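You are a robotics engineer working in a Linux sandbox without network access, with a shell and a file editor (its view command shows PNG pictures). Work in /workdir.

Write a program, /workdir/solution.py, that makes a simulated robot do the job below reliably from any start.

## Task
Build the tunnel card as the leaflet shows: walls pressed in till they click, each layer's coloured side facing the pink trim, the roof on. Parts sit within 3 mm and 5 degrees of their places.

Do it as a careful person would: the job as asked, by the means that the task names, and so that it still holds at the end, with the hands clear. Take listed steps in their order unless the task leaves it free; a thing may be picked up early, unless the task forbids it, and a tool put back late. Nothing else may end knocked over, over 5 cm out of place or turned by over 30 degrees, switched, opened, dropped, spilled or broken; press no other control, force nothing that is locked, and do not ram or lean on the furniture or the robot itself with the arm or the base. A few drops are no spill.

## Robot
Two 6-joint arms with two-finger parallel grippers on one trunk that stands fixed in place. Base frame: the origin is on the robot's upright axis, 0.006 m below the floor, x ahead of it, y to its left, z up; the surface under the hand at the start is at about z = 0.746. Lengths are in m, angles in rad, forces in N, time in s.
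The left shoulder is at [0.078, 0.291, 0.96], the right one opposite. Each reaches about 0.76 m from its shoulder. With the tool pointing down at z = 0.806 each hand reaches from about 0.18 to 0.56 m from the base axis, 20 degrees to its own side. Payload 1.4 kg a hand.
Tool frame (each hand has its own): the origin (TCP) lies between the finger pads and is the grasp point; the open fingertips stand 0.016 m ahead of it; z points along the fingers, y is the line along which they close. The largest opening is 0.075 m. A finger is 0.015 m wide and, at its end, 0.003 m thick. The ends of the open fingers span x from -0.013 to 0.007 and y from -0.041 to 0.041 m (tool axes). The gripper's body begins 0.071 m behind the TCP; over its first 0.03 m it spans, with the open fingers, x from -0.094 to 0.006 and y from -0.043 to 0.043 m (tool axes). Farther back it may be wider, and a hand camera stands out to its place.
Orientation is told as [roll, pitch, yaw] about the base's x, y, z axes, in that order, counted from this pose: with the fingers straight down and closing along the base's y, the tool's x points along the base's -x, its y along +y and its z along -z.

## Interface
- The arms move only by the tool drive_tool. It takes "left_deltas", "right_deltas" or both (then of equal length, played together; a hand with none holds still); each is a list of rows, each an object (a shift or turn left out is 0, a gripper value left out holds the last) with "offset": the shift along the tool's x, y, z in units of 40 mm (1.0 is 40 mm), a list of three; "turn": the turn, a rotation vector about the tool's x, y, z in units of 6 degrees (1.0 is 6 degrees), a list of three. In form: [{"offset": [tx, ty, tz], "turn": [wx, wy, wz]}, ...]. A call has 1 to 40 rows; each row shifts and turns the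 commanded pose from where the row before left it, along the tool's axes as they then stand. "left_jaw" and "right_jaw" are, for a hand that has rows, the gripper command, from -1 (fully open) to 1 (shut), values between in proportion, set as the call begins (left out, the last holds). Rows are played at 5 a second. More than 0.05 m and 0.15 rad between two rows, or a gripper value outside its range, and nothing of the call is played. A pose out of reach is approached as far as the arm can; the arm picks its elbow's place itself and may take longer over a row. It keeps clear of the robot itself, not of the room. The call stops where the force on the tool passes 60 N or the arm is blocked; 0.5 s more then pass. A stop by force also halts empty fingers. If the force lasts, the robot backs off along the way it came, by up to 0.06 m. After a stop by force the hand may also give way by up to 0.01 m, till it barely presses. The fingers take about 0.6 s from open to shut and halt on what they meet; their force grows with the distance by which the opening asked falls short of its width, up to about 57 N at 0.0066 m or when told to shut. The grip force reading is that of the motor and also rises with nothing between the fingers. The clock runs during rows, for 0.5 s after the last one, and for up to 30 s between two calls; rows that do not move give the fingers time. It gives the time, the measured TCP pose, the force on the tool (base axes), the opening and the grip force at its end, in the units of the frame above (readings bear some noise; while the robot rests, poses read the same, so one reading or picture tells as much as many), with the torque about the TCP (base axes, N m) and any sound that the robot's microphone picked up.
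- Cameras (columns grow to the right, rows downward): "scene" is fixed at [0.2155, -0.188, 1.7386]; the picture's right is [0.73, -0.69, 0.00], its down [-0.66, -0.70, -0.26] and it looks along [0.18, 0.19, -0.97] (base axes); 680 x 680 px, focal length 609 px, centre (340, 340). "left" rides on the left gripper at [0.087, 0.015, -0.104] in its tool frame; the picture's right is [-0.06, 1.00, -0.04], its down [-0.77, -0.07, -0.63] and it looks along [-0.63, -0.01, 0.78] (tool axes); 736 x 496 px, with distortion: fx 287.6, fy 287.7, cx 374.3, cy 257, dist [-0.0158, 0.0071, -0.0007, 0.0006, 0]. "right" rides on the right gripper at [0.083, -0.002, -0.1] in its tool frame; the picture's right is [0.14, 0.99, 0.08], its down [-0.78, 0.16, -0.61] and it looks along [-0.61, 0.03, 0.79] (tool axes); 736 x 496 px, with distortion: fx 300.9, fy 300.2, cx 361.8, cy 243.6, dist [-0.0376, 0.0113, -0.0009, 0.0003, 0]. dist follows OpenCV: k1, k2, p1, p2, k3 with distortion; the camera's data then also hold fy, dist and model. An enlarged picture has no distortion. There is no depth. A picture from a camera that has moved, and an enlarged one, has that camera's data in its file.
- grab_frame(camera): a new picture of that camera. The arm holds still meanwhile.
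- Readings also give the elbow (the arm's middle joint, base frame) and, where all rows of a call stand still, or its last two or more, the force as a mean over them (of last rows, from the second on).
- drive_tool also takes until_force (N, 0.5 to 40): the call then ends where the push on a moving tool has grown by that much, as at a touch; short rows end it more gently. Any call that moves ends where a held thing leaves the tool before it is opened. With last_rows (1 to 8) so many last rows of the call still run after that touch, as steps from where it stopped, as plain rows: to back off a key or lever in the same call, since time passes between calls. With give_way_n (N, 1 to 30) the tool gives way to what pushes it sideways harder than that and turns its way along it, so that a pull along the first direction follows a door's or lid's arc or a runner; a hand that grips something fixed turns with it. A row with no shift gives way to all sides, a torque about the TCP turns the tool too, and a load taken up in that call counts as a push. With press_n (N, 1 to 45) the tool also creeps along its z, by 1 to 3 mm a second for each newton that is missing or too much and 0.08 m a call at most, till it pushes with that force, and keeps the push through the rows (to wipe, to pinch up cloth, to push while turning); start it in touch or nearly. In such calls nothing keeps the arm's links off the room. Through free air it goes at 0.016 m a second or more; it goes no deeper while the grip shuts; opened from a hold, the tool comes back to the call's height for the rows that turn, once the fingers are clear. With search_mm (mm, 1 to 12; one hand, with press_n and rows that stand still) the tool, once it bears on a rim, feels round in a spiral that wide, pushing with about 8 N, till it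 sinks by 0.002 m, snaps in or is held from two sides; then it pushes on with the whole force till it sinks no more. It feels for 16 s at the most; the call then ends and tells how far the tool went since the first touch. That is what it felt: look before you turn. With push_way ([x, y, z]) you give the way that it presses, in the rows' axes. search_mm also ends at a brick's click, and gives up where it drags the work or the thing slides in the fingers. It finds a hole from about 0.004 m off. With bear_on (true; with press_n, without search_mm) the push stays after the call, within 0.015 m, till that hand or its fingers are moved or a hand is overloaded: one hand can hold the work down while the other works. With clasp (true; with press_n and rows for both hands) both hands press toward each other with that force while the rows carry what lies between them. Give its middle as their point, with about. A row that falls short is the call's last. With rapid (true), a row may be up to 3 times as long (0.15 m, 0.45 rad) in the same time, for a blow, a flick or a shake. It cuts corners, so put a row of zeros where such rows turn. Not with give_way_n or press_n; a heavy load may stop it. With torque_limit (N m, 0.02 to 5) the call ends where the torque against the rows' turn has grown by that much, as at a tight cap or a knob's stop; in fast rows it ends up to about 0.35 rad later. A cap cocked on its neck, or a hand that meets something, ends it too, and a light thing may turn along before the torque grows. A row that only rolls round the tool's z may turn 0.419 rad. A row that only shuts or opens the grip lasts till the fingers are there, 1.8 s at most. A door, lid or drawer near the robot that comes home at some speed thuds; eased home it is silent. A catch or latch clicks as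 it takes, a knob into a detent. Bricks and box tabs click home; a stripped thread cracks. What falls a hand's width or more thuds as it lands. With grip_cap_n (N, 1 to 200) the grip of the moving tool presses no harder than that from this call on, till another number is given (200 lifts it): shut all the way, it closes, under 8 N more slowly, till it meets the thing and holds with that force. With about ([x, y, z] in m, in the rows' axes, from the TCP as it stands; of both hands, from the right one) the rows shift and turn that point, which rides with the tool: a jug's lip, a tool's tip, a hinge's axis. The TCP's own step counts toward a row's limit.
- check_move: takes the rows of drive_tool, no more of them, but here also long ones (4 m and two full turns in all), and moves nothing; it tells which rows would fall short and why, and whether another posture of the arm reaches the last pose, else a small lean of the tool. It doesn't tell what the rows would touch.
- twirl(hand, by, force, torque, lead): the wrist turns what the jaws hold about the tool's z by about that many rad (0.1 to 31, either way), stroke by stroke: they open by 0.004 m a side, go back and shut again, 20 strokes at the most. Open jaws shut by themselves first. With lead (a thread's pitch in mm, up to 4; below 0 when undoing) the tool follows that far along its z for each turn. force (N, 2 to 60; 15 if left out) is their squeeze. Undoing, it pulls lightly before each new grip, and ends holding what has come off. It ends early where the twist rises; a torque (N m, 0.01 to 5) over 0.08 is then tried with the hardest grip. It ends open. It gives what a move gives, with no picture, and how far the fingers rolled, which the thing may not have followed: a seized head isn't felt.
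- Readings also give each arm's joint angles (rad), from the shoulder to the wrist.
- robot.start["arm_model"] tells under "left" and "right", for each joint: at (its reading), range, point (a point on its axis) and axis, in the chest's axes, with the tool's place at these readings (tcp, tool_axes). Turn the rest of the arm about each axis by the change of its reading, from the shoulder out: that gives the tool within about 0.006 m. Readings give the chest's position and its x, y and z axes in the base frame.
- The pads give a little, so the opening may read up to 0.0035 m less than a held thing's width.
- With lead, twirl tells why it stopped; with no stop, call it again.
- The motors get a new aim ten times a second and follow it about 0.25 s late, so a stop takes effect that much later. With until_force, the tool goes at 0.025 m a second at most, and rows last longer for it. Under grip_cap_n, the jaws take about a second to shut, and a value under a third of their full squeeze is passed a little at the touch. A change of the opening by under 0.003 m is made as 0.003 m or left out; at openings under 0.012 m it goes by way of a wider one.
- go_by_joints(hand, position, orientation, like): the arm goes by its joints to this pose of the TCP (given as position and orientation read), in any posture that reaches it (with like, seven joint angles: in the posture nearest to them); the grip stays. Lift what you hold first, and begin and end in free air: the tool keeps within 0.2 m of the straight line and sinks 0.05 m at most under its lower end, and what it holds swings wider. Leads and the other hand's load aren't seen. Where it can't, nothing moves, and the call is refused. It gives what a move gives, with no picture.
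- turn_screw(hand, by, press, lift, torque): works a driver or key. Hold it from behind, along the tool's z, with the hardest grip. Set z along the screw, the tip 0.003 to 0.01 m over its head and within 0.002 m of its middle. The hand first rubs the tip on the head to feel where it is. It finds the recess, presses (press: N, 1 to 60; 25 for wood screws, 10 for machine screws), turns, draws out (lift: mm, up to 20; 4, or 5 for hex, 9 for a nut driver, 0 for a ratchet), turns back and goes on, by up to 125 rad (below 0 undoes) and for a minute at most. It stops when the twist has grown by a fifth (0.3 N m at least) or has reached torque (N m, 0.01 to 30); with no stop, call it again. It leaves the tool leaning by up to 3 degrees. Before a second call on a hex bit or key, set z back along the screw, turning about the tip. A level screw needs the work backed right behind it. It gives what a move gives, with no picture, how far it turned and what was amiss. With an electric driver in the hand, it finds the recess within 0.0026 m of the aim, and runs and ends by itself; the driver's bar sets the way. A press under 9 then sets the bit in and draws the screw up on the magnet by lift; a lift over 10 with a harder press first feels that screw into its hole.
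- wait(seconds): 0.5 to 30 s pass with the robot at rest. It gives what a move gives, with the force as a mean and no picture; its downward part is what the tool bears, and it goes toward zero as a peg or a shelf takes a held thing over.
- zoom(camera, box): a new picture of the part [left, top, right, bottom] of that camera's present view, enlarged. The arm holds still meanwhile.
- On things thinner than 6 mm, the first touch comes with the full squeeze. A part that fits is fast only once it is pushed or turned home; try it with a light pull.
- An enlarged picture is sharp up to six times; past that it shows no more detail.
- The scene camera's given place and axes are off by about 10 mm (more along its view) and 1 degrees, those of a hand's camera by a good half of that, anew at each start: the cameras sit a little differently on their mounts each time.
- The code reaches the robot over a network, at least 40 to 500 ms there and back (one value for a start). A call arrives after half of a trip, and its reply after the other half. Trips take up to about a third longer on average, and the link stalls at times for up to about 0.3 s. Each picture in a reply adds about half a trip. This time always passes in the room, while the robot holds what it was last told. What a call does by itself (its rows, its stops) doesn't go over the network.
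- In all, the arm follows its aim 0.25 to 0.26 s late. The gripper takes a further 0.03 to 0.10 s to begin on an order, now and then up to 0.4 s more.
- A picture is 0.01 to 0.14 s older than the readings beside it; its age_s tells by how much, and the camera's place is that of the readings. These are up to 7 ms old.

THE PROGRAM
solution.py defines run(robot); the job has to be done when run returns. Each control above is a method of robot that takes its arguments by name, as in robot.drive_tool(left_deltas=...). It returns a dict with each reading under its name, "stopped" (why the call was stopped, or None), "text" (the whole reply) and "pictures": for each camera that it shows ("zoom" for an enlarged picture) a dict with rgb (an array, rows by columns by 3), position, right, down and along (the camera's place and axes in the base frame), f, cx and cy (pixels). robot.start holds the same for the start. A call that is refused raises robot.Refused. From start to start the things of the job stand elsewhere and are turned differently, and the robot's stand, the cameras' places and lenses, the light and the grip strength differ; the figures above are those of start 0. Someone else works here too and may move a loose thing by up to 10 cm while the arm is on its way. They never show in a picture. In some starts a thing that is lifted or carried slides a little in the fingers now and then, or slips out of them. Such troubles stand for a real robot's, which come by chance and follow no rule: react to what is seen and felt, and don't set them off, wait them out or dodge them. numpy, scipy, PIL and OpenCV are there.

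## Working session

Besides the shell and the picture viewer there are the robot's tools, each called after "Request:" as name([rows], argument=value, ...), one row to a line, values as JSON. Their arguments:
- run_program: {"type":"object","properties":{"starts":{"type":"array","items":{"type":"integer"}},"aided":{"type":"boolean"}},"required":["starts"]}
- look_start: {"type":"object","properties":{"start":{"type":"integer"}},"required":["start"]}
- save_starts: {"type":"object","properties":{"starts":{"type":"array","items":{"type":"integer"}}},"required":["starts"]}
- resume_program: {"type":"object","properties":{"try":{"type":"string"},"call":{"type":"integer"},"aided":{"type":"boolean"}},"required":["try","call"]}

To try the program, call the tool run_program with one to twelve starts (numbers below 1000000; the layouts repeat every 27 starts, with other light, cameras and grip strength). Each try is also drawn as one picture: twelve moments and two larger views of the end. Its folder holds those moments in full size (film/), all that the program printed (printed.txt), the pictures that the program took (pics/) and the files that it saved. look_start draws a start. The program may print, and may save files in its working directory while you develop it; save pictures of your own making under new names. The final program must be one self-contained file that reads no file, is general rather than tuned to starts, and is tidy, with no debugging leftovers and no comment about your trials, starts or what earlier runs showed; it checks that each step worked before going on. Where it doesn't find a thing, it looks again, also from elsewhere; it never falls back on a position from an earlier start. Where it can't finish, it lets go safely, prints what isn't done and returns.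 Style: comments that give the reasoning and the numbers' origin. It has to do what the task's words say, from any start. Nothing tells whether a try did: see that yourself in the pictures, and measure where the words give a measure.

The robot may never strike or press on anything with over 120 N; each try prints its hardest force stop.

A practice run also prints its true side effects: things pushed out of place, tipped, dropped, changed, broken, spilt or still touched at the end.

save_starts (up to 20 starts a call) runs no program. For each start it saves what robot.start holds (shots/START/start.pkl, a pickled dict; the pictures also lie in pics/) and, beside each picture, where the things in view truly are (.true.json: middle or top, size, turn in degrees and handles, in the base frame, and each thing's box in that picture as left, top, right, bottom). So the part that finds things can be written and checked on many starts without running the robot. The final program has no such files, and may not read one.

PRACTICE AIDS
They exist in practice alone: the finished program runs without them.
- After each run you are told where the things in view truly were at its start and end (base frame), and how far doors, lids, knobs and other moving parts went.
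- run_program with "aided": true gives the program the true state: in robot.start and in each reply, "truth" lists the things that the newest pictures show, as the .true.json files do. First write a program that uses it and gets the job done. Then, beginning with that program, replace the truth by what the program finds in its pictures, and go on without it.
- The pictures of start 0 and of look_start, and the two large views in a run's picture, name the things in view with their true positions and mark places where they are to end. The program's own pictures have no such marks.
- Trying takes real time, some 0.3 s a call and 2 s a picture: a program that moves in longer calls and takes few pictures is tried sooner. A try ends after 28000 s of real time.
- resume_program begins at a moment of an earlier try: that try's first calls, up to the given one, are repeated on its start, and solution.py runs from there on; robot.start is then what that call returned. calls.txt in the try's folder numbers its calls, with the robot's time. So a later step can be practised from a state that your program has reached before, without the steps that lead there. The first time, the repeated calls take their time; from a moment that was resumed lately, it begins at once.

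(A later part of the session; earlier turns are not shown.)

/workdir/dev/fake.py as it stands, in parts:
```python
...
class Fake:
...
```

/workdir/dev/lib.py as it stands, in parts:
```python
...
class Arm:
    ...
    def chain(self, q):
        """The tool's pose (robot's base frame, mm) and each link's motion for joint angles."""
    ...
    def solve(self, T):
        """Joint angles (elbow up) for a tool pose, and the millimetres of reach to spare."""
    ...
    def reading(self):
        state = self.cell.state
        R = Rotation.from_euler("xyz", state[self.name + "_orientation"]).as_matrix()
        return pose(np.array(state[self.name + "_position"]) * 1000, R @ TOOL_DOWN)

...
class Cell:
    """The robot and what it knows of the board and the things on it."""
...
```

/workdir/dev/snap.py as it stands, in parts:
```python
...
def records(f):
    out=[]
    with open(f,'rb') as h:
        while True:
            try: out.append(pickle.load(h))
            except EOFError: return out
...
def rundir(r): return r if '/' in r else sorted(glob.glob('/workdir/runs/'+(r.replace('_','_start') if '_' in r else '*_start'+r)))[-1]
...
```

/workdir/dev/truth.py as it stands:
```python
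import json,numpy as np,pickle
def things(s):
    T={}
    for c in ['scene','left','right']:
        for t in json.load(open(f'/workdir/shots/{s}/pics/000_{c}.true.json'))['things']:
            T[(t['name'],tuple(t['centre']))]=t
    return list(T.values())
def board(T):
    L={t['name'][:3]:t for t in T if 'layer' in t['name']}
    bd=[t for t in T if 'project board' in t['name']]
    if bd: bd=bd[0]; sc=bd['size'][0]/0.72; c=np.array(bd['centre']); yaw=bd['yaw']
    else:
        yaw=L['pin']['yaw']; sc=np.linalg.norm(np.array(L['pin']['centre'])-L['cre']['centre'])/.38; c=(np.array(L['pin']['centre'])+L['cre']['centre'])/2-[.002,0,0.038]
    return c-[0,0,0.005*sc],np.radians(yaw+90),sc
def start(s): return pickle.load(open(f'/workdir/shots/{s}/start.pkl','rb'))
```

```bash
cd /workdir && cat src/h_plan.py build.py; ls dev runs
```

```text
# ---------------------------------------------------------------------------------------------
# Choosing grasps. The board lies at the edge of the arms' reach, so the tool has to be tilted,
# and a part that one hand can take may have to be put in by the other.
# ---------------------------------------------------------------------------------------------

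# T: the tool in the part's axes. width: what lies between the fingers. cost: how much worse than
# an upright grasp at the middle it is; costs are added up over a plan.
Grasp = namedtuple("Grasp", "T width cost")
HALF_TURN = pose(turn=UP * np.pi)


def wall_grasps():
    return [Grasp(pose((x, 0, 86), pointing(tilt, 0)), 12, tilt / 10 - x / 8)
            for tilt in range(0, 66, 5) for x in (-2, -12)]


def layer_grasps():
    """By the band above the window, with the tool tilted within the layer's plane."""
    return [Grasp(pose((0, y * side, 81), pointing(tilt, -90 * side)), 3,
                  abs(tilt) / 20 + (y / 35) ** 2 + (tilt < 0))
            for side in (1, -1) for tilt in range(-50, 75, 8) for y in range(-45, 46, 15)
            if y * tilt >= 0]


def roof_grasps():
    """Across its width; or, where that is out of reach, by an end, with a finger in the window."""
    across = [Grasp(pose((0, y * side, z), pointing(tilt, -90 * side)), 59,
                    abs(tilt) / 20 + (y / 40) ** 2 + (z - 11) / 2 + (tilt < 0))
              for side in (1, -1) for tilt in range(-32, 57, 8) for y in range(-60, 61, 20)
              for z in (11, 13) if y * tilt >= 0]
    ends = [Grasp(pose((-tilt / 3, y, z), pointing(tilt, 0)), 25, 5 + tilt / 20 + (z - 11) / 2)
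            for y in (-62.5, 62.5) for tilt in range(0, 49, 8) for z in (13, 18)]
    return across + ends


def gape(grasp):
    """The opening with which to come at a part."""
    return min(grasp.width + 20, 75)


def effort(cell, arm, poses, opening, **others):
    """A cost that grows as reach or room get tight at any of these tool poses."""
    reach = min(arm.joints_for(T)[1] for T in poses)
    if reach < 3:
        return np.inf
    room = min(cell.clearance(arm, T, opening, **others) for T in poses)
    return 40 / reach + 8 / room if room > 1.2 else np.inf


def approach(T):
    """From where the hand comes to a grasp: half from above, half along its fingers."""
    return shifted(T, 30 * (UP - T[:3, 2]))


def ways_to_take(cell, part):
    """Cost, arm, grasp, tool pose and the part's pose for each way to take the part."""
    ways = []
    for skew in (0, 1, 7, 13, 19, 25) if part.kind == "layer" else (0,):
        for arm, grasp, turn in product(cell.arms, part.grasps, part.turns):
            T = part.T @ turn @ grasp.T
            if skew:
                # Out of reach as it stands. Its stand lets a layer lean by 2.5 degrees, and a
                # light grip that comes at it askew turns it square once it is lifted clear.
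                T = turned(pose(part.T[:3, 3], (0, -2.5 * DEG, 0)) @ grasp.T,
                           UP * skew * arm.side * DEG)
            cost = effort(cell, arm, [T, shifted(T, 24 * UP), approach(T)], gape(grasp))
            ways.append((cost + skew / 2 + 2 * (skew > 0), arm, grasp, T, part.T @ turn))
        if sum(way[0] < 8 + skew / 2 for way in ways) >= 4:
            break
    return [way for way in ways if way[0] < np.inf]


def release_height(cell, arm, part, G, width):
    """How far short of its seat the part has to be let go for the fingers to have room."""
    for height in range(0, 41 if part.kind == "layer" else 1, 4):
        T = shifted(cell.seat(part), height * UP) @ G
        if cell.clearance(arm, T, width + 8, ignore=[part]) > 1.5 + height / 20:
            break
    return height


def effort_to_put(cell, arm, part, grasp):
    above = shifted(cell.seat(part), (part.rim + 16) * UP) @ grasp.T
    if arm.joints_for(above)[1] < 3:
        return np.inf
    height = release_height(cell, arm, part, grasp.T, grasp.width)
    down = shifted(cell.seat(part), height * UP) @ grasp.T
    return effort(cell, arm, [above, down], grasp.width + 8, ignore=[part]) + grasp.cost + height / 15


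def meeting_place(cell, part, giver, given, taker, grasp):
    """A pose of the part, in free air, at which one hand can take it from the other."""
    beside = giver.hand(given.T, given.width + 12)
    centres, radii = taker.hand(grasp.T, gape(grasp))
    if (cdist(centres, beside[0]) - beside[1] - radii[:, None]).min() < 8:
        return None
    places = []
    for step in cell.random.normal((-70, 0, 150, 0, -0.2, 0), (60, 70, 25, .2, .25, .25), (150, 6)):
        P = pose(step[:3], step[3:])
        reach = min(arm.joints_for(T)[1] for arm, g in ((giver, given), (taker, grasp))
                    for T in (P @ g.T, approach(P @ g.T)))
        places.append((min(reach, 40) - 20 * np.linalg.norm(step[3:]), P))
    for merit, P in sorted(places, key=lambda place: -place[0])[:30]:
        if merit > 5 and min(cell.clearance(arm, P @ g.T, gape(g), grip=(part, inverse(g.T)))
                             for arm, g in ((giver, given), (taker, grasp))) > 25:
            return P
    return None


def plan(cell, part):
    """The best way to take the part, and a handover (pose, new grasp) if it needs one."""
    takes = ways_to_take(cell, part)
    plans = [(way[0] + effort_to_put(cell, way[1], part, way[2]), way, None) for way in takes]
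    if min([cost for cost, _, _ in plans], default=np.inf) > 14:
        puts = [(effort_to_put(cell, arm, part, grasp), arm, grasp)
                for arm, grasp in product(cell.arms, part.grasps)]
        plans += [(way[0] + way[2].cost / 2 + cost + 6, way, grasp)
                  for way in takes for cost, arm, grasp in puts if arm is not way[1]]
    for cost, way, grasp in sorted(plans, key=lambda entry: entry[0]):
        if cost == np.inf:
            break
        arm = way[1]
        place = None if grasp is None else meeting_place(cell, part, arm, way[2], cell.other(arm), grasp)
        if grasp is None or place is not None:
            LOG('plan', part.name, cost, arm.name, GR(way[2].T), 'skew', SIX(way[3] @ inverse(way[4] @ way[2].T))[3:], *(('HAND', GR(grasp.T), SIX(place)) if grasp else ()))  # DEV
            return way[1:], grasp and (place, grasp)
    raise Trouble(f"the {part.name} can't be taken where it is")
import sys,re,glob
# build.py final | dev [extra files]
mode=sys.argv[1]; files=sorted(glob.glob('/workdir/src/*.py')); s=''
for f in files:
    s+=open(f).read()
    if f.endswith('a_base.py') and mode!='final': s+=open('/workdir/dev/log.py').read()
if mode=='final': s=''.join(l for l in s.splitlines(True) if not l.rstrip().endswith('# DEV'))
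for f in sys.argv[2:]: s+='\n'+open(f).read()
open('/workdir/solution.py' if mode!='lib' else '/workdir/dev/lib.py','w').write(s); compile(s,'solution.py','exec')
dev:
aik.py
common.py
crop.py
dims.py
e.py
e1.py
e2.py
ed.py
exp_head.py
fake.py
help.py
kin.py
lag.py
lib.py
log.py
pics.py
plot.py
replay.py
resume.py
snap.py
sum.py
t1.py
tr.py
truth.py
x1.py
x2.py
x3.py

runs:
002_start1
004_start5
004_start6
005_start5
005_start6
006_start0
007_start6
008_start3
008_start4
009_start6
010_start1
010_start14
011_start0
011_start1
012_start0
012_start1
013_start0
013_start1
014_start0
014_start16
014_start2
014_start7
015_start0
016_start0
017_start0
018_start0
018_start11
018_start14
018_start18
018_start3
018_start7
018_start8
018_start9
```

```bash
cd /workdir && cat dev/log.py dev/resume.py dev/tr.py lg.sh dev/sum.py dev/ed.py; ls runs/018_start0 runs/018_start0/film
```

```text
import pickle, time, traceback
np.set_printoptions(precision=2, suppress=True, linewidth=250)
DEV = dict(calls=0, t=0.0, n=0)
def LOG(*a):
    with open('log.txt', 'a') as f:
        print('%d %.0fs' % (DEV['calls'], DEV['t']), *[round(float(x), 3) if isinstance(x, (float, np.floating)) else x for x in a], file=f)
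def SIX(T): return step_between(np.eye(4), T) / [1, 1, 1, DEG, DEG, DEG]
def SNAP(tag, views, bodies):
    DEV['n'] += 1
    with open('snaps.pkl', 'ab') as f:
        pickle.dump(dict(tag=tag, call=DEV['calls'], views=[(v.T, [(v.src, np.packbits(v.usable))]) for v in views], bodies=[(b.name, b.T) for b in bodies]), f)
class Spy:
    def __init__(s, robot): s.r = robot; s.start = robot.start; s.Refused = robot.Refused
    def __getattr__(s, name):
        def call(**k):
            if 'cell' in DEV:
                with open('states.pkl', 'ab') as f: pickle.dump((DEV['calls'], STATE(DEV['cell'])), f)
            DEV['calls'] += 1
            o = getattr(s.r, name)(**k)
            DEV['t'] = o.get('time', DEV['t'])
            for c, d in o.get('pictures', {}).items(): d['src'] = '%03d_%s' % (DEV['calls'], c)
            if name not in ('zoom', 'grab_frame'):
                extra = [l for l in o['text'].split('\n') if not l.startswith(('time', 'left_', 'right_', 'chest', 'left joints', 'right joints'))]
                if extra or o['stopped']: LOG('  TEXT', extra, o['stopped'])
            with open('calls.pkl', 'ab') as f: pickle.dump((DEV['calls'], name, k, {a: b for a, b in o.items() if a != 'pictures'}), f)
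            return o
        return call
def GR(G): return '(%.0f %.0f %.0f|t%.0f to%.0f%s)' % (*G[:3, 3], np.degrees(np.arccos(np.clip(-G[2, 2], -1, 1))), np.degrees(np.arctan2(-G[1, 0], -G[0, 0])), ' flip' if G[2, 0] > 0.01 else '')
def STATE(cell):
    return dict(stand=cell.stand, scale=cell.scale, base=cell.base.T, sight=[(a.name, q, T) for a, q, T in cell.sightings],
                arms=[dict({k: getattr(a, k) for k in ('mount', 'command', 'errors', 'rest', 'grip', 'width')}, held=a.held and a.held.name) for a in cell.arms],
                parts=[(p.kind, p.name, p.T, p.place, p.placed) for p in cell.parts])
def RESTORE(cell, s):
    cell.stand, cell.scale, cell.base.T = s['stand'], s['scale'], s['base']; cell.parts = []
    cell.sightings = [(cell.arms[a == 'right'], q, T) for a, q, T in s['sight']]
    for kind, name, T, place, placed in s['parts']:
        p = Part(kind, name, (0, 0, 0), place[:3, 3]); p.T, p.placed = T, placed; cell.parts.append(p)
        if kind == 'layer': p.shape, p.colour = [(layer_shape(l[1]), l[2]) for l in LAYERS if l[0] in name][0]
    for a, d in zip(cell.arms, s['arms']):
        vars(a).update(d); a.held = next((p for p in cell.parts if p.name == d['held']), None)
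# resume.py RUN CALL exp.py : solution.py = dev build + state before call CALL+1 + exp.py's trial(cell)
from snap import *
import base64,zlib,truth
run=rundir(sys.argv[1]); call=int(sys.argv[2]); s=dict(records(run+'/states.pkl'))[call]
pics={c:load(run+'/pics/000_%s.png'%c) for c in ('left','right','scene')}
for d in pics.values(): d['rgb']=d['rgb']*0
blob=base64.b64encode(zlib.compress(pickle.dumps((s,pics,truth.start(0)['arm_model'])))).decode()
open('/tmp/res.py','w').write(open(sys.argv[3]).read()+'''
def run(robot):
    import base64, zlib
    s, pics, model = pickle.loads(zlib.decompress(base64.b64decode("%s")))
    robot = Spy(robot); robot.start = dict(robot.start, pictures=pics, arm_model=model); DEV['calls'] = %d
    cell = DEV['cell'] = Cell(robot); RESTORE(cell, s)
    try: trial(cell)
    except Exception: LOG(traceback.format_exc()); print(traceback.format_exc()[-300:])
'''%(blob,call))
subprocess.run(['python3','/workdir/build.py','dev','/tmp/res.py'])
# tr.py RUN first last names... : truth along the calls
import sys,pickle,glob
r=sys.argv[1]; run=sorted(glob.glob('/workdir/runs/'+(r.replace('_','_start') if '_' in r else '*_start'+r)))[-1]; f=open(run+'/calls.pkl','rb'); last=None
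while True:
    try: c=pickle.load(f)
    except EOFError: break
    if int(sys.argv[2])<=c[0]<=int(sys.argv[3]) and 'truth' in c[3]:
        t=c[3]['truth']; t=t['things'] if isinstance(t,dict) else t
        s=' | '.join('%s %s y%d t%d z%s'%(n,[round(v*1000) for v in x['centre']],x['yaw'],x['tilt'],[round(v*1000) for v in x['foot_top_z']]) for n in sys.argv[4:] for x in t if n in x['name'])
        if s!=last: print(c[0],c[1][:5],s)
        last=s
#!/bin/bash
# lg.sh RUN [from to] [extra filter]
f=$(ls -d /workdir/runs/${1/_/_start})/log.txt
awk -v a=${2:-0} -v b=${3:-99999} '$1>=a && $1<=b' $f | grep -v -E "${4:-travel|hunt|glance|locate|peck|down|press|colour|mount}" | sed -E 's/ +/ /g; s/\[ /[/g; s/ \]/]/g' | cut -c1-200
# sum.py 018 : one block per start
import sys,glob,re
for d in sorted(glob.glob('/workdir/runs/%s*'%(sys.argv[1].replace('_','_start'))),key=lambda d:int(d.split('start')[1])):
    out=[]
    try: L=open(d+'/log.txt').read().split('\n')
    except FileNotFoundError: continue
    for l in L:
        w=l.replace('[',' ').replace(']',' ').split()
        if len(w)<4: continue
        n=w[3][:3]
        if w[2]=='IN': out.append(n+':'+w[-1])
        elif w[2]=='CAUGHT': out.append('caught%.0f'%float(w[-1]))
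        elif w[2]=='TROUBLE': out.append('!%s<%s>'%(w[0],' '.join(w[4:11])))
        elif w[2]=='wide' and w[3]!='False': out.append('wide%s(%s)'%(w[0],w[3]))
        elif w[2]=='watch':
            i=w.index('slid'); v=[float(x) for x in w[i+1:i+7]]; f=float(w[i-7])
            if sum(x*x for x in v[:3])>7 or max(map(abs,v[3:]))>1.5 or f<.66: out.append('w%s(%.2f %s)'%(w[0],f,' '.join('%.0f'%x for x in v)))
        elif w[2]=='PLACED':
            i=w.index('base'); f=float(w[i-7]); v=[float(x) for x in w[i-6:i]]
            if f<.66 or max(map(abs,v))>1.2: out.append('p%s(%.2f %s)'%(w[0],f,' '.join('%.1f'%x for x in v)))
        elif 'thud' in l: out.append('thud'+w[0])
    print(d.split('start')[1],*out)
def sub(p,old,new,cnt=1):
    p='/workdir/src/'+p; s=open(p).read(); assert old in s,(p,old); open(p,'w').write(s.replace(old,new,cnt))
def cut(p,a,b,new):
    p='/workdir/src/'+p; s=open(p).read(); i=s.index(a); j=s.index(b,i+1) if b else len(s); open(p,'w').write(s[:i]+new+s[j:])
runs/018_start0:
calls.pkl
calls.txt
film
film.png
log.txt
pics
printed.txt
snaps.pkl
solution.py
states.pkl

runs/018_start0/film:
00_0s.png
01_19s.png
02_48s.png
03_72s.png
04_90s.png
05_118s.png
06_139s.png
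07_177s.png
08_209s.png
09_248s.png
10_308s.png
11_327s.png
```

View /workdir/start0/pics/000_scene.png

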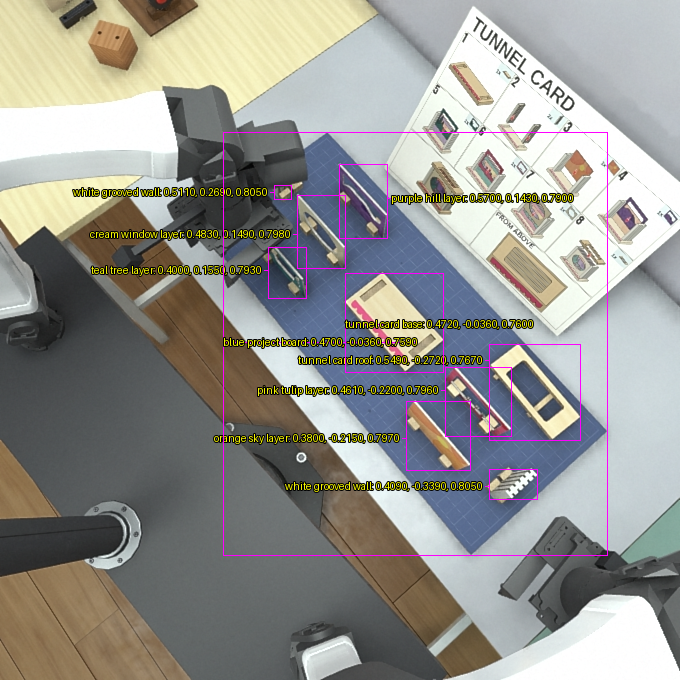

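```bash
cd /workdir && python3 dev/sum.py 018; ./lg.sh 018_0 185 215 'travel|hunt|glance|locate'; echo; ./lg.sh 018_7 280 306 'travel|hunt|glance|locate'
```

```text
0 lef:0 rig:0 ora:1 pur:0 tea:0 caught75 p210(0.74 0.1 -0.8 65.5 1.0 -0.5 -0.5) !210<teal layer is not in its place>
3 lef:0 rig:0 ora:0 pur:0 tea:0 pin:0 cre:0 roo:0
7 lef:0 rig:0 ora:0 pur:0 tea:5 caught74 pin:0 caught81 p304(0.70 0.7 -1.1 68.3 0.5 0.6 0.3) !304<pink layer is not in its place>
8 lef:2 !90<left wall did not click> w96(0.44 -5 -0 -1 -0 3 -1) !96<left wall is not to be seen> w102(0.48 -5 0 -1 -0 2 1) !102<left wall is not to be seen>
9 lef:0 rig:0 ora:0 pur:3 tea:1 pin:0 cre:0 !339<base is not to be seen> !348<base is not to be seen> w357(0.62 -3 0 -0 -0 -0 -1) w378(0.64 -0 0 -0 0 -0 -0) roo:1
11 lef:0 rig:0 ora:2 pur:0 tea:0 pin:0 cre:0 roo:0
14 lef:0 rig:0 ora:3 !230<base is not to be seen> wide236(0.396) !236<base is not to be seen> wide242(0.3) !242<base is not to be seen>
18 wide8(0.468) w39(0.81 1 -0 -2 -0 -1 -0) lef:1 w82(0.84 3 0 -6 0 -2 -0) rig:0 !109<right wall did not click> w115(0.76 -19 -0 6 -0 12 -0) rig:0 !147<right wall did not click> w153(0.82 -21 -0 5 -0 13 -0) rig:0 !184<right wall did not click>
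186 292s watch teal layer 0.913 [3.04 0.82 28. -0.1 -0.11 -0.78] slid [-0.12 1.53 -0.07 -0.04 -0.12 -0.21] base [-0.06 0.04 0.44]
189 295s watch teal layer 0.96 [0.47 -0.69 4.93 -0.47 0.26 -0.34] slid [0.01 0.27 0.01 0.08 -0.01 -0.02] base [-0.04 -0.01 0.4]
190 297s peck 3.3 [0.36 -0.01 2.31 -0.19 -0.01 -0.16] [7.1, 3.2, 1.4]
191 298s peck 1.7 [-1.99 0.76 1.04 0.07 0.42 0.06] [6.1, 2.3, 1.7]
192 299s peck 1.7 [-0.27 0.67 1.48 0.23 -0.06 0.19] [9.1, 4.7, 1.3]
193 300s peck 1.7 [-0.68 0.74 1.07 0.23 -0.06 0.19] [3.2, 1.5, -0.4]
194 302s peck 1.7 [0.83 1.61 3.6 0.34 -0.15 0.22] [-2.4, 0.3, 1.4]
195 303s peck 0.1 [-0.79 -0.66 0.73 -0.05 0.12 0.17] [3.3, 0.7, 1.4]
196 304s peck -1.5 [-0.59 -0.27 0.19 -0.05 0.03 0.15] [1.7, 0.9, 2.1]
197 305s peck -3.1 [0.11 0.05 -1.05 0.06 0.12 0.05] [-3.0, -1.0, 0.9]
198 306s peck -4.7 [-0.98 -0. -3.09 -0.06 0.16 -0.03] [3.4, 1.3, 1.1]
199 307s peck -6.3 [-0.18 0.21 -4.45 -0. 0.03 -0.02] [1.4, 0.3, 2.1]
200 308s peck -7.9 [0.32 0.45 -6.3 -0. 0.03 -0.02] [-2.9, -1.0, 0.9]
202 308s watch teal layer 0.943 [0.41 0.37 -5.53 0.06 0.1 -0.03] slid [-0.17 0.05 0.02 0.02 0.16 -0.01] base [-0.02 0.03 0.42]
202 308s IN teal layer 0
203 311s down 52.4 [-0.33 -0.62 52.19 -0.01 -0.02 -0.1] [2.9, 1.3, 1.5]
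204 312s down 45.4 [-0.31 0.36 46.85 0.11 0.03 0.05] [1.3, 0.4, 2.2]
205 313s down 38.4 [9.22 2.29 42.84 0.85 -1.7 -0.28] [8.4, -0.1, 5.3]
205 313s CAUGHT teal layer 74.84
210 319s PLACED teal layer 0.738 [0.09 -0.83 65.53 1.03 -0.46 -0.47] base [0.21 -0.03 0.6]
210 319s TROUBLE the teal layer is not in its place
213 326s Traceback (most recent call last):

282 428s watch pink layer 0.881 [-0.66 3.7 28.39 0.58 0.04 0.74] slid [-0.28 0.3 1.08 0.19 0.23 0.2] base [2.03 2.94 -0.02]
285 431s watch pink layer 0.892 [-1.76 2.12 4.83 0.08 0.38 0.33] slid [-0.05 0.12 -0.44 -0.06 -0.01 -0.] base [2.1 2.84 -0.01]
286 433s peck 4.8 [-0.76 0.7 5.05 0.08 0.38 0.1] [-4.7, -1.4, -1.3]
287 434s peck 3.2 [0.42 0.5 2.76 0.08 0.05 0.13] [5.7, 2.6, 1.0]
288 435s peck 1.6 [-0.66 -0.26 1.29 -0.2 0.16 -0.19] [1.1, 0.3, -1.0]
289 436s peck 1.6 [0.45 -1.33 0.99 -0.09 -0. -0.28] [4.3, 2.5, 0.3]
290 438s peck 1.6 [0.16 -0.72 1.62 -0.09 -0.11 -0.02] [6.1, 2.5, 1.5]
291 439s peck 0.0 [-0.05 -0.84 0.78 -0.09 -0.11 -0.02] [6.1, 2.8, 0.7]
292 440s peck -1.6 [0.26 0.35 -0.91 0.02 -0.22 0.01] [4.3, 1.8, 1.3]
293 441s peck -3.2 [0.38 0.03 -2.79 0.02 -0.22 -0.05] [5.0, 0.9, 0.6]
294 442s peck -4.8 [0.4 -0.29 -3.84 0.02 -0.22 -0.05] [5.0, 1.5, 1.4]
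295 444s peck -6.4 [-0.38 -0.29 -6.78 -0.09 -0.11 0.09] [4.8, 2.5, 1.2]
297 444s watch pink layer 0.901 [-0.44 -0.18 -6.92 -0.21 -0.13 0.06] slid [-0.01 0.05 -0.13 -0.01 -0.03 0.01] base [2.12 2.84 0.03]
297 444s IN pink layer 0
298 446s down 51.2 [0.96 0.44 53.58 -0.02 -0.21 -0.09] [-6.3, -1.8, -2.2]
299 448s down 44.2 [10.78 1.82 49.15 0.47 -1.92 -0.23] [4.6, 0.8, 5.8]
299 448s CAUGHT pink layer 81.151
304 453s PLACED pink layer 0.703 [0.65 -1.07 68.28 0.54 0.57 0.28] base [1.89 3.29 0.13]
304 453s TROUBLE the pink layer is not in its place
```

```bash
cd /workdir && ./lg.sh 018_8 25 80 'travel|hunt|glance|locate|colour'; echo; ./lg.sh 018_18 25 115 'travel|hunt|glance|locate|colour|peck'
```

```text
26 40s plan left wall 6.452 left (-2 0 86|t40 to-0) skew [0. 0. 0.]
32 55s closed 11.4 [-1.13 -0.25 -0.13 -0.06 -0.08 0.15]
37 65s watch left wall 0.775 [-3.02 2.41 27.43 0.97 0.73 -0.2] slid [0.19 0.16 0.33 0.12 0.17 0.18] base [-0.14 0.03 -0.02]
40 68s watch left wall 0.792 [-2.1 1.8 8.47 0.69 0.3 -0.17] slid [0.01 0.13 -0.05 0.15 -0.04 0.05] base [-0.12 -0.03 -0.02]
41 70s peck 4.0 [-1.69 1.54 2.61 0.46 0.08 -0.01] [-1.9, 1.4, -0.2]
42 70s peck 4.0 [-0.67 0.42 1.9 -0.07 0.21 0.01] [3.7, -4.9, -0.7]
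43 71s peck 4.0 [0.6 0.13 2.5 -0.16 0.1 0.06] [-4.1, 4.6, 0.2]
44 72s peck 2.4 [0.41 -0.08 2.5 -0.17 0.1 0.06] [-1.5, 1.8, 0.4]
45 73s peck 0.8 [0.53 -1.49 1.12 -0.17 -0.3 -0.06] [0.6, -0.8, 1.5]
46 74s peck 0.8 [0.5 -0.85 0.8 -0.08 -0.07 0.13] [1.6, -2.3, 0.8]
47 75s peck 0.8 [0.4 -0.96 0.8 -0.08 -0.08 0.13] [1.7, -0.4, -0.5]
48 76s peck -0.8 [0.81 -0.28 0.23 -0.26 -0.19 0.15] [5.0, -5.3, 4.2]
49 77s peck -2.4 [0.87 -0.28 -0.06 -0.27 -0.3 0.15] [5.1, -5.1, 4.8]
50 78s peck -4.0 [1.13 -0.85 -0.64 -0.18 -0.53 0.11] [5.9, -5.8, 6.8]
51 79s peck -5.6 [1.62 0.15 -0.9 -0.27 -0.7 0.15] [3.3, -3.6, 8.2]
54 83s peck 4.0 [0.87 -0.62 6.72 -0.09 -0.3 0.11] [-5.5, 5.4, 0.2]
55 84s peck 1.3 [-0.58 0.16 5.28 0.06 0.21 -0.01] [0.4, 0.3, 1.7]
56 85s peck -0.3 [-2.04 1.27 2.78 0.29 0.37 0.] [0.5, -0.7, 1.2]
57 86s peck -0.3 [-1.61 0.49 1.87 0.29 0.37 0.] [-5.8, 5.2, 0.4]
58 87s peck -0.3 [0.79 -0.68 0.92 -0.17 -0.18 -0.02] [5.4, -5.7, 2.5]
59 88s peck -0.3 [1.23 -1.37 1.3 -0.17 -0.18 -0.02] [-4.5, 4.9, -0.1]
60 89s peck -0.3 [0.88 -0.14 0.62 -0.09 -0.19 0.11] [6.2, -5.8, 3.1]
61 90s peck -1.9 [0.59 -0.12 0.32 0. -0.19 0.07] [-5.4, 4.8, 0.1]
62 91s peck -3.5 [0.3 -0.23 0.12 0. -0.19 0.07] [-0.5, 0.5, 2.2]
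66 93s watch left wall 0.858 [-1.52 -0.54 4.42 -0.13 0.63 -0.24] slid [-0.85 -0.25 0.22 -0.23 0.57 -0.22] base [0.22 -0.18 -0.1]
67 94s peck 2.8 [-1.29 -0.65 4.62 0. 0.57 -0.21] [3.8, -3.2, 0.6]
68 96s peck 1.2 [-2.27 1.51 0.65 0.31 0.5 -0.07] [6.1, -6.2, 0.2]
69 96s peck -0.4 [0.12 -0.11 0.17 0.03 0.06 -0.] [4.9, -6.3, -0.6]
70 98s peck -2.0 [-0.77 -0.65 -1.52 -0.06 0.06 -0.19] [5.9, -5.2, -0.7]
71 98s peck -3.6 [-0.6 -0.02 -3.21 -0.06 0.06 -0.07] [3.5, -4.2, 0.4]
72 99s peck -5.2 [-0.64 0.7 -5.1 -0.06 0.06 -0.07] [4.5, -4.2, 0.1]
74 99s watch left wall 0.851 [-0.39 0.3 -5.63 -0.17 0.16 -0.22] slid [-0.21 -0.25 -0.37 -0.14 0.09 0.05] base [0.12 0.49 0.18]
74 99s IN left wall 2
75 101s press 4 [-0. -0.04 0.96 -0.03 -0.1 -0.27] [1.2, -0.4, 1.8]
76 102s press 8 [1.2 1.04 -0.51 0.18 -0.33 -0.19] [-6.4, 5.5, 6.1]
77 104s press 12 [2.03 1.53 -1.19 0.35 -0.57 -0.16] [-6.4, 5.0, 8.4]
78 105s press 16 [4.34 1.3 -1.83 0.34 -1.13 -0.27] [-1.1, -1.7, 12.7]
79 106s press 20 [6.29 1.12 -2.87 0.36 -1.64 -0.12] [-4.0, 2.0, 14.1]
80 107s press 24 [10.16 0.5 -3.53 0.04 -2.6 0.02] [-2.4, -1.3, 14.4]

26 51s plan left wall 4.024 left (-2 0 86|t15 to-0) skew [0. 0. 0.]
31 67s closed 10.7 [0.12 -0.51 -0.11 0.21 -0.12 0.15]
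36 79s watch left wall 0.72 [-2.41 1.2 25.54 0.63 0.78 0.1] slid [-0.37 0.02 0.42 0.07 0.11 0.12] base [0. 0.05 0.]
39 82s watch left wall 0.806 [-0.7 0.29 3.62 0.27 -0.33 -0.02] slid [1.11 -0.17 -2.5 -0.06 -0.75 -0.09] base [-0.09 -0.01 0.02]
61 107s watch left wall 0.853 [-0.17 0.53 -3.9 0.04 -0.02 0.07] slid [-0.1 0.08 -0.08 0.07 0. 0.] base [0.04 0.4 0.12]
61 107s IN left wall 1
62 109s press 4 [-0.74 1.16 1.37 -0.03 -0.03 0.06] [7.9, -1.8, 3.9]
63 111s press 8 [-0.81 1.03 -0.22 -0.14 -0.2 0.03] [7.1, -2.3, 8.8]
64 112s press 12 [-0.24 1.29 -0.85 -0.2 -0.14 0.13] [-6.6, 1.2, 9.0]
65 114s press 16 [-0.63 0.82 -2.11 -0.14 -0.2 0.03] [2.0, -1.3, 16.8]
66 115s TEXT ['heard: snap'] None
66 115s press 20 [-0.28 1.64 -3.9 -0.14 -0.31 0.14] [1.4, -0.9, 20.4]
71 120s PLACED left wall 0.794 [-0.16 0.05 0.28 0.1 -0.06 0.08] base [0.18 0.92 0.26]
71 120s plan right wall 5.783 right (-2 0 86|t35 to-0) skew [0. 0. 0.]
77 135s closed 10.7 [-1.99 -0.24 0.19 0.14 -0.06 0.02]
82 146s watch right wall 0.84 [-0.73 -0.32 19.22 -0.55 -1.38 0.32] slid [3.23 0.14 -5.82 0.01 -1.73 -0.12] base [-0.04 0.65 0.22]
85 149s watch right wall 0.835 [1.37 -1.45 10.67 -0.42 -0.71 -0.35] slid [-0.05 -0.22 0.09 -0.09 -0.13 -0.19] base [0.01 0.73 0.28]
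93 157s watch right wall 0.805 [-0.49 -0.44 -4.48 0.3 0.33 -0.03] slid [-0.41 0.35 -0.03 0.24 0.13 0.05] base [-0.21 0.99 0.2]
93 157s IN right wall 0
94 160s press 4 [0.36 -1.4 0.91 0.16 0.19 -0.08] [3.6, 3.3, 2.9]
95 161s press 8 [0.9 -1.22 0.04 0.1 0.08 -0.1] [5.9, 3.9, 5.9]
96 162s press 12 [0.61 -1.01 -1.42 0.1 0.08 -0.1] [1.8, 0.9, 11.1]
97 164s press 16 [0.95 -0.51 -2.47 0.26 -0.22 0.04] [1.1, 1.2, 14.3]
98 165s press 20 [1.1 -1.02 -3.19 0.22 -0.21 0.01] [-4.8, -2.6, 17.4]
99 166s press 24 [3.96 -0.7 -4.32 0.31 -0.84 0.13] [-2.7, -1.0, 20.8]
100 168s press 28 [8.99 -0.34 -5.8 0.12 -1.8 0.12] [-3.6, -2.2, 22.3]
101 169s press 32 [10.75 0.14 -6.73 0.09 -2.19 0.26] [-5.1, -1.9, 23.8]
102 170s press 36 [12.53 0.5 -7.65 0.03 -2.71 0.17] [-7.0, -2.8, 26.3]
103 172s press 40 [13.67 0.69 -10.22 0.01 -2.88 0.18] [-8.3, -3.1, 28.3]
104 173s press 44 [14.76 0.33 -13.8 -0.08 -2.97 0.24] [-9.1, -4.0, 27.2]
105 174s press 48 [15.65 0.14 -16.46 -0.11 -3.26 0.25] [-10.3, -3.9, 29.6]
106 176s press 52 [27.58 3.77 -17.57 0.35 -5.44 -0.13] [-8.2, -3.3, 27.9]
107 177s press 56 [30.15 4.12 -18.59 0.38 -6.01 -0.09] [-7.2, -2.6, 30.7]
108 178s press 60 [32.91 4.87 -19.36 0.24 -6.59 -0.31] [-8.6, -2.8, 33.3]
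109 180s TROUBLE the right wall did not click
115 190s watch right wall 0.759 [-42.67 -8.36 34.06 -0.52 11.66 0.44] slid [-18.54 -0.39 6.04 -0.21 12.05 -0.4] base [25.03 8.75 -0.53]
```

```bash
cd /workdir && cat dev/lag.py dev/snap.py dev/fake.py | head -120; cat dev/replay.py
```

```text
from snap import *
from lib import *
import truth
from fake import Fake
run=rundir(sys.argv[1]); C=records(run+'/calls.pkl'); n=int(sys.argv[1].split('_')[1]); st=truth.start(n)
cell=Cell(Fake(st))
for arm in cell.arms:
    cell.state=st; cmd=arm.reading(); qp=arm.solve(cmd)[0]; qcp=qp; rows=[]
    for c in C:
        if c[1]!='drive_tool' or arm.name+'_deltas' not in c[2]: continue
        for r in c[2][arm.name+'_deltas']: cmd=stepped(cmd,np.r_[np.array(r.get('offset',(0,0,0)))*40,np.array(r.get('turn',(0,0,0)))*6*DEG])
        cell.state=c[3]; q=arm.solve(arm.reading())[0]; qc=arm.solve(cmd)[0]
        rows.append((c[0],(qc-qcp)*1000,(q-qp)*1000,(qc-q)*1000)); qp,qcp=q,qc
    if arm.name==sys.argv[2]:
        for r in rows[int(sys.argv[3]):int(sys.argv[4])]: print(r[0],' | '.join('%6.1f %6.1f %5.1f'%(r[1][j],r[2][j],r[3][j]) for j in range(5)))
# snap.py RUN [index|tag ...] [-k picture] : overlays of snapshots
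import sys; sys.path.insert(0,'/workdir/dev')
from common import *
import subprocess
subprocess.run(['python3','/workdir/build.py','lib'])
import lib; g=vars(lib)
def records(f):
    out=[]
    with open(f,'rb') as h:
        while True:
            try: out.append(pickle.load(h))
            except EOFError: return out
_sh={}
def shape(n):
    if n not in _sh:
        _sh[n]=lib.board_shape() if n=='board' else lib.base_shape() if n=='base' else lib.wall_shape() if 'wall' in n else lib.roof_shape() if 'roof' in n else lib.layer_shape(None if 'orange' in n else 'oval' if 'cream' in n else 'frame')
    return _sh[n]
_map={}
def picfile(run,src_):
    if run not in _map:
        calls=[c[0] for c in records(run+'/calls.pkl') if c[1] in ('grab_frame','zoom')]
        files=sorted(glob.glob(run+'/pics/*.png'),key=lambda f:int(f.split('/')[-1].split('_')[0]))
        _map[run]=dict(zip(calls[::-1],files[::-1]))
    return _map[run][int(src_.split('_')[0])]
def restore(run,s):
    views=[]
    for T,pics in s['views']:
        src_,us=pics[-1]
        p=lib.View(T,load(picfile(run,src_))); p.src=src_; p.usable=np.unpackbits(us)[:p.usable.size].reshape(p.usable.shape); views.append(p)
    return views,[lib.Body(T,shape(n),n) for n,T in s['bodies']]
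def rundir(r): return r if '/' in r else sorted(glob.glob('/workdir/runs/'+(r.replace('_','_start') if '_' in r else '*_start'+r)))[-1]
if __name__=='__main__':
    import argparse
    ap=argparse.ArgumentParser(); ap.add_argument('run'); ap.add_argument('idx',nargs='*',type=int); ap.add_argument('-k',type=int,default=-1); ap.add_argument('-s',type=float,default=1); ap.add_argument('-c',type=int,default=2); ap.add_argument('-v',type=int,nargs='*'); ap.add_argument('-raw',action='store_true')
    a=ap.parse_args(); run=rundir(a.run); S=records(run+'/snaps.pkl')
    if not a.idx: print([(i,s['tag'],s['call']) for i,s in enumerate(S)]); sys.exit()
    ims=[]
    for i in a.idx:
        views,bodies=restore(run,S[i])
        for j,v in enumerate(views):
            if a.v and j not in a.v: continue
            im=overlay(g,v,[] if a.raw else bodies,a.k,a.s*736/v.size[0]); cv2.putText(im,f"{i} {S[i]['tag']} {v.src}",(5,15),0,0.5,(0,255,255),1); ims.append(im)
    tile(ims,min(a.c,len(ims)))
# offline planning test with a kinematic robot and perfect knowledge
import sys; sys.path.insert(0,'/workdir/dev')
from snap import *
from lib import *
import truth
class Fake:
    class Refused(Exception): pass
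    def __init__(s,st):
        s.start=st; s.st={k:v for k,v in st.items() if k!='pictures'}; s.n=0; s.rows=0
    def drive_tool(s,**k):
        s.n+=1
        for h in ('left','right'):
            if h+'_deltas' not in k: continue
            T=pose(np.array(s.st[h+'_position'])*1000,Rotation.from_euler('xyz',s.st[h+'_orientation']).as_matrix()@TOOL_DOWN)
            for r in k[h+'_deltas']:
                o,w=np.array(r.get('offset',(0,0,0)))*40,np.array(r.get('turn',(0,0,0)))*6*DEG; s.rows+=1
                assert np.linalg.norm(o)<50 and np.linalg.norm(w)<.15,(o,w)
                T=stepped(T,np.r_[o,w])
            s.st[h+'_position']=T[:3,3]/1000; s.st[h+'_orientation']=Rotation.from_matrix(T[:3,:3]@TOOL_DOWN).as_euler('xyz')
            if h+'_jaw' in k: s.st[h+'_opening']=(1-k[h+'_jaw'])*.0375 or s.width/1000
        return dict(s.st,stopped=None,text='heard: snap')
def make(n,dx=0,dy=0):
    st=truth.start(n); T=truth.things(n); c,yaw,sc=truth.board(T); rb=Fake(st); cell=Cell(rb); cell.scale=sc; cell.stand=inverse(pose(c*1000+(dx,dy,0),UP*yaw))
    cell.glance=lambda a,**k:None; cell.calibrate_mount=lambda a:True
    def hunt(part,*a):
        for t in T:
            p=carry(inverse(pose(c*1000,UP*yaw)),np.array(t['centre'])*1000)/sc
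            if part.kind in t['name'] and 'tunnel' in t['name']+'tunnel'*('grooved' in t['name']) and p[1]*part.T[1,3]>0:
                part.T=pose((p[0],p[1],part.T[2,3]),UP*((t['yaw']*DEG-yaw+np.pi)%np.pi-np.pi/2))
        return 1
    lib.hunt=hunt; return rb,cell
import collections
lib.still_there=lambda *a:True; lib.watch=lambda *a:1; lib.face_colour=lambda c,l,v:np.array(lib.LAYERS[[2,4,1,0,3][lib.LAYER_STANDS.index(tuple(l.T[:2,3]))]][2]); lib.close_ups=lambda *a:0; lib.check_seat=lambda c,p,v:(setattr(p,'T',c.seat(p)),setattr(p,'placed',True)); lib.measure_tunnel=lambda *a:collections.defaultdict(lambda:1); lib.SNAP=lambda *a:None
_take=lib.take
def take(cell,part,arm,grasp,*a): cell.robot.width=grasp.width*cell.scale; return _take(cell,part,arm,grasp,*a)
lib.take=take
_ho=lib.hand_over
def ho(cell,giver,place,grasp): cell.robot.width=grasp.width*cell.scale; return _ho(cell,giver,place,grasp)
lib.hand_over=ho
if __name__=='__main__':
    for n in map(int,sys.argv[1:]):
        out=[]
        def LOG(*a):
            if a[0]=='TROUBLE': out.append(str(a)); raise ValueError
            if a[0]=='plan': out.append('%s %.0f %s%s%s%s'%(a[1][:3],a[2],a[3][0],a[4],' SK%.0f'%a[6][2] if abs(a[6]).max()>.5 else '',' H'+a[8] if len(a)>7 else ''))
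        lib.LOG=LOG; rb,cell=make(n); t=time.time()
        try: lib.build(cell)
        except Exception as e: out.append('FAIL '+repr(e)+' @'+' '.join(f.name for f in traceback.extract_tb(e.__traceback__)))
        print(n,'%.0fs'%(time.time()-t),rb.n,'; '.join(out).replace('to-90','L').replace('to90','R').replace(' to0','').replace(' to-0','').replace('(0 ','(').replace(' 81|',' ').replace(' 0 86|',' '),flush=True)
# replay.py RUN : rerun the run's own program offline on its recorded replies, writing states.pkl (for old runs)
from snap import *
import truth,os
run=rundir(sys.argv[1]); C=records(run+'/calls.pkl'); n=int(sys.argv[1].split('_')[1]); st=truth.start(n)
os.makedirs('/tmp/rp',exist_ok=True); os.chdir('/tmp/rp'); G={}; exec(open(run+'/solution.py').read(),G); out=open(run+'/states.pkl','wb')
class R:
    start=st; i=0
    def __getattr__(s,name):
        def call(**k):
            pickle.dump((s.i,lib.STATE(cell)),out); out.flush()
            c=C[s.i]; s.i+=1; assert c[1]==name,(s.i,name); o=dict(c[3])
            if name in('zoom','grab_frame'): o['pictures']={'zoom' if name=='zoom' else k['camera']:load(picfile(run,'%d_'%c[0]))}
            return o
        return call
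cell=G['Cell'](R()); G['build'](cell)
```

```bash
cd /workdir/dev && cat > stiff.py <<'E'
from snap import *
from lib import *
import truth
from fake import Fake
for r in sys.argv[1:]:
    run=rundir(r); C=records(run+'/calls.pkl'); n=int(r.split('_')[1]); st=truth.start(n); S=dict(records(run+'/states.pkl'))
    cell=Cell(Fake(st))
    for ai,arm in enumerate(cell.arms):
        X=[];Y=[]
        for c in C:
            if c[1]!='drive_tool' or arm.name+'_deltas' not in c[2] or c[0] not in S: continue
            cell.state=c[3]; cmd=S[c[0]]['arms'][ai]['command']
            q=arm.solve(arm.reading())[0]; qc=arm.solve(cmd)[0]
            T,piv,ax,loads=arm.chain(q)
            tau=(np.cross(ax,T[:3,3]-piv)/1000)@np.array(c[3][arm.name+'_force'])+ax@np.array(c[3][arm.name+'_wrist_torque'])
            X.append(q-qc);Y.append(np.r_[tau,loads])
        X=np.array(X);Y=np.array(Y)
        out=[]
        for j in range(6):
            A=np.c_[X[:,j],np.ones(len(X))]; k=np.linalg.lstsq(A,Y[:,j],rcond=None)[0]; out.append('k%.1f b%.2f res%.2f sd%.2f'%(k[0],k[1],np.std(Y[:,j]-A@k),np.std(Y[:,j])))
        print(r,arm.name,len(X),' | '.join(out))
E
OMP_NUM_THREADS=1 python3 stiff.py 018_18 018_8 018_3
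```

```text
018_18 left 51 k0.4 b0.02 res0.25 sd0.25 | k182.5 b-0.35 res1.46 sd1.98 | k-25.0 b-0.30 res1.96 sd1.97 | k-2.6 b-0.05 res1.28 sd1.28 | k-8.2 b-0.01 res0.09 sd0.10 | k3.8 b0.01 res0.10 sd0.11
018_18 right 90 k128.2 b0.25 res0.46 sd0.53 | k387.8 b1.01 res1.45 sd5.21 | k239.8 b-2.08 res2.19 sd3.03 | k14.9 b0.11 res0.96 sd1.13 | k9.6 b0.13 res0.20 sd0.28 | k11.0 b-0.05 res0.10 sd0.16
018_8 left 65 k72.7 b0.05 res0.55 sd0.57 | k318.2 b-0.13 res1.70 sd4.26 | k114.5 b-0.65 res2.51 sd2.70 | k12.0 b0.01 res1.17 sd1.21 | k12.5 b-0.01 res0.16 sd0.38 | k9.1 b-0.01 res0.14 sd0.17
018_8 right 13 k5.8 b0.08 res0.16 sd0.16 | k-7.3 b-0.03 res0.55 sd0.55 | k51.9 b0.18 res1.09 sd1.15 | k23.3 b0.11 res0.78 sd0.79 | k-0.9 b-0.07 res0.10 sd0.10 | k6.1 b0.04 res0.09 sd0.10
018_3 left 94 k-39.4 b0.20 res0.40 sd0.40 | k268.0 b0.07 res1.22 sd1.82 | k90.3 b-0.33 res1.48 sd1.56 | k-10.0 b0.04 res0.78 sd0.79 | k4.0 b-0.10 res0.18 sd0.18 | k2.3 b0.04 res0.11 sd0.11
018_3 right 134 k37.5 b-0.10 res0.39 sd0.39 | k164.9 b-0.33 res1.31 sd1.58 | k38.3 b-0.34 res1.57 sd1.59 | k-12.2 b-0.03 res1.09 sd1.09 | k2.4 b-0.00 res0.12 sd0.12 | k4.4 b-0.01 res0.17 sd0.18
```

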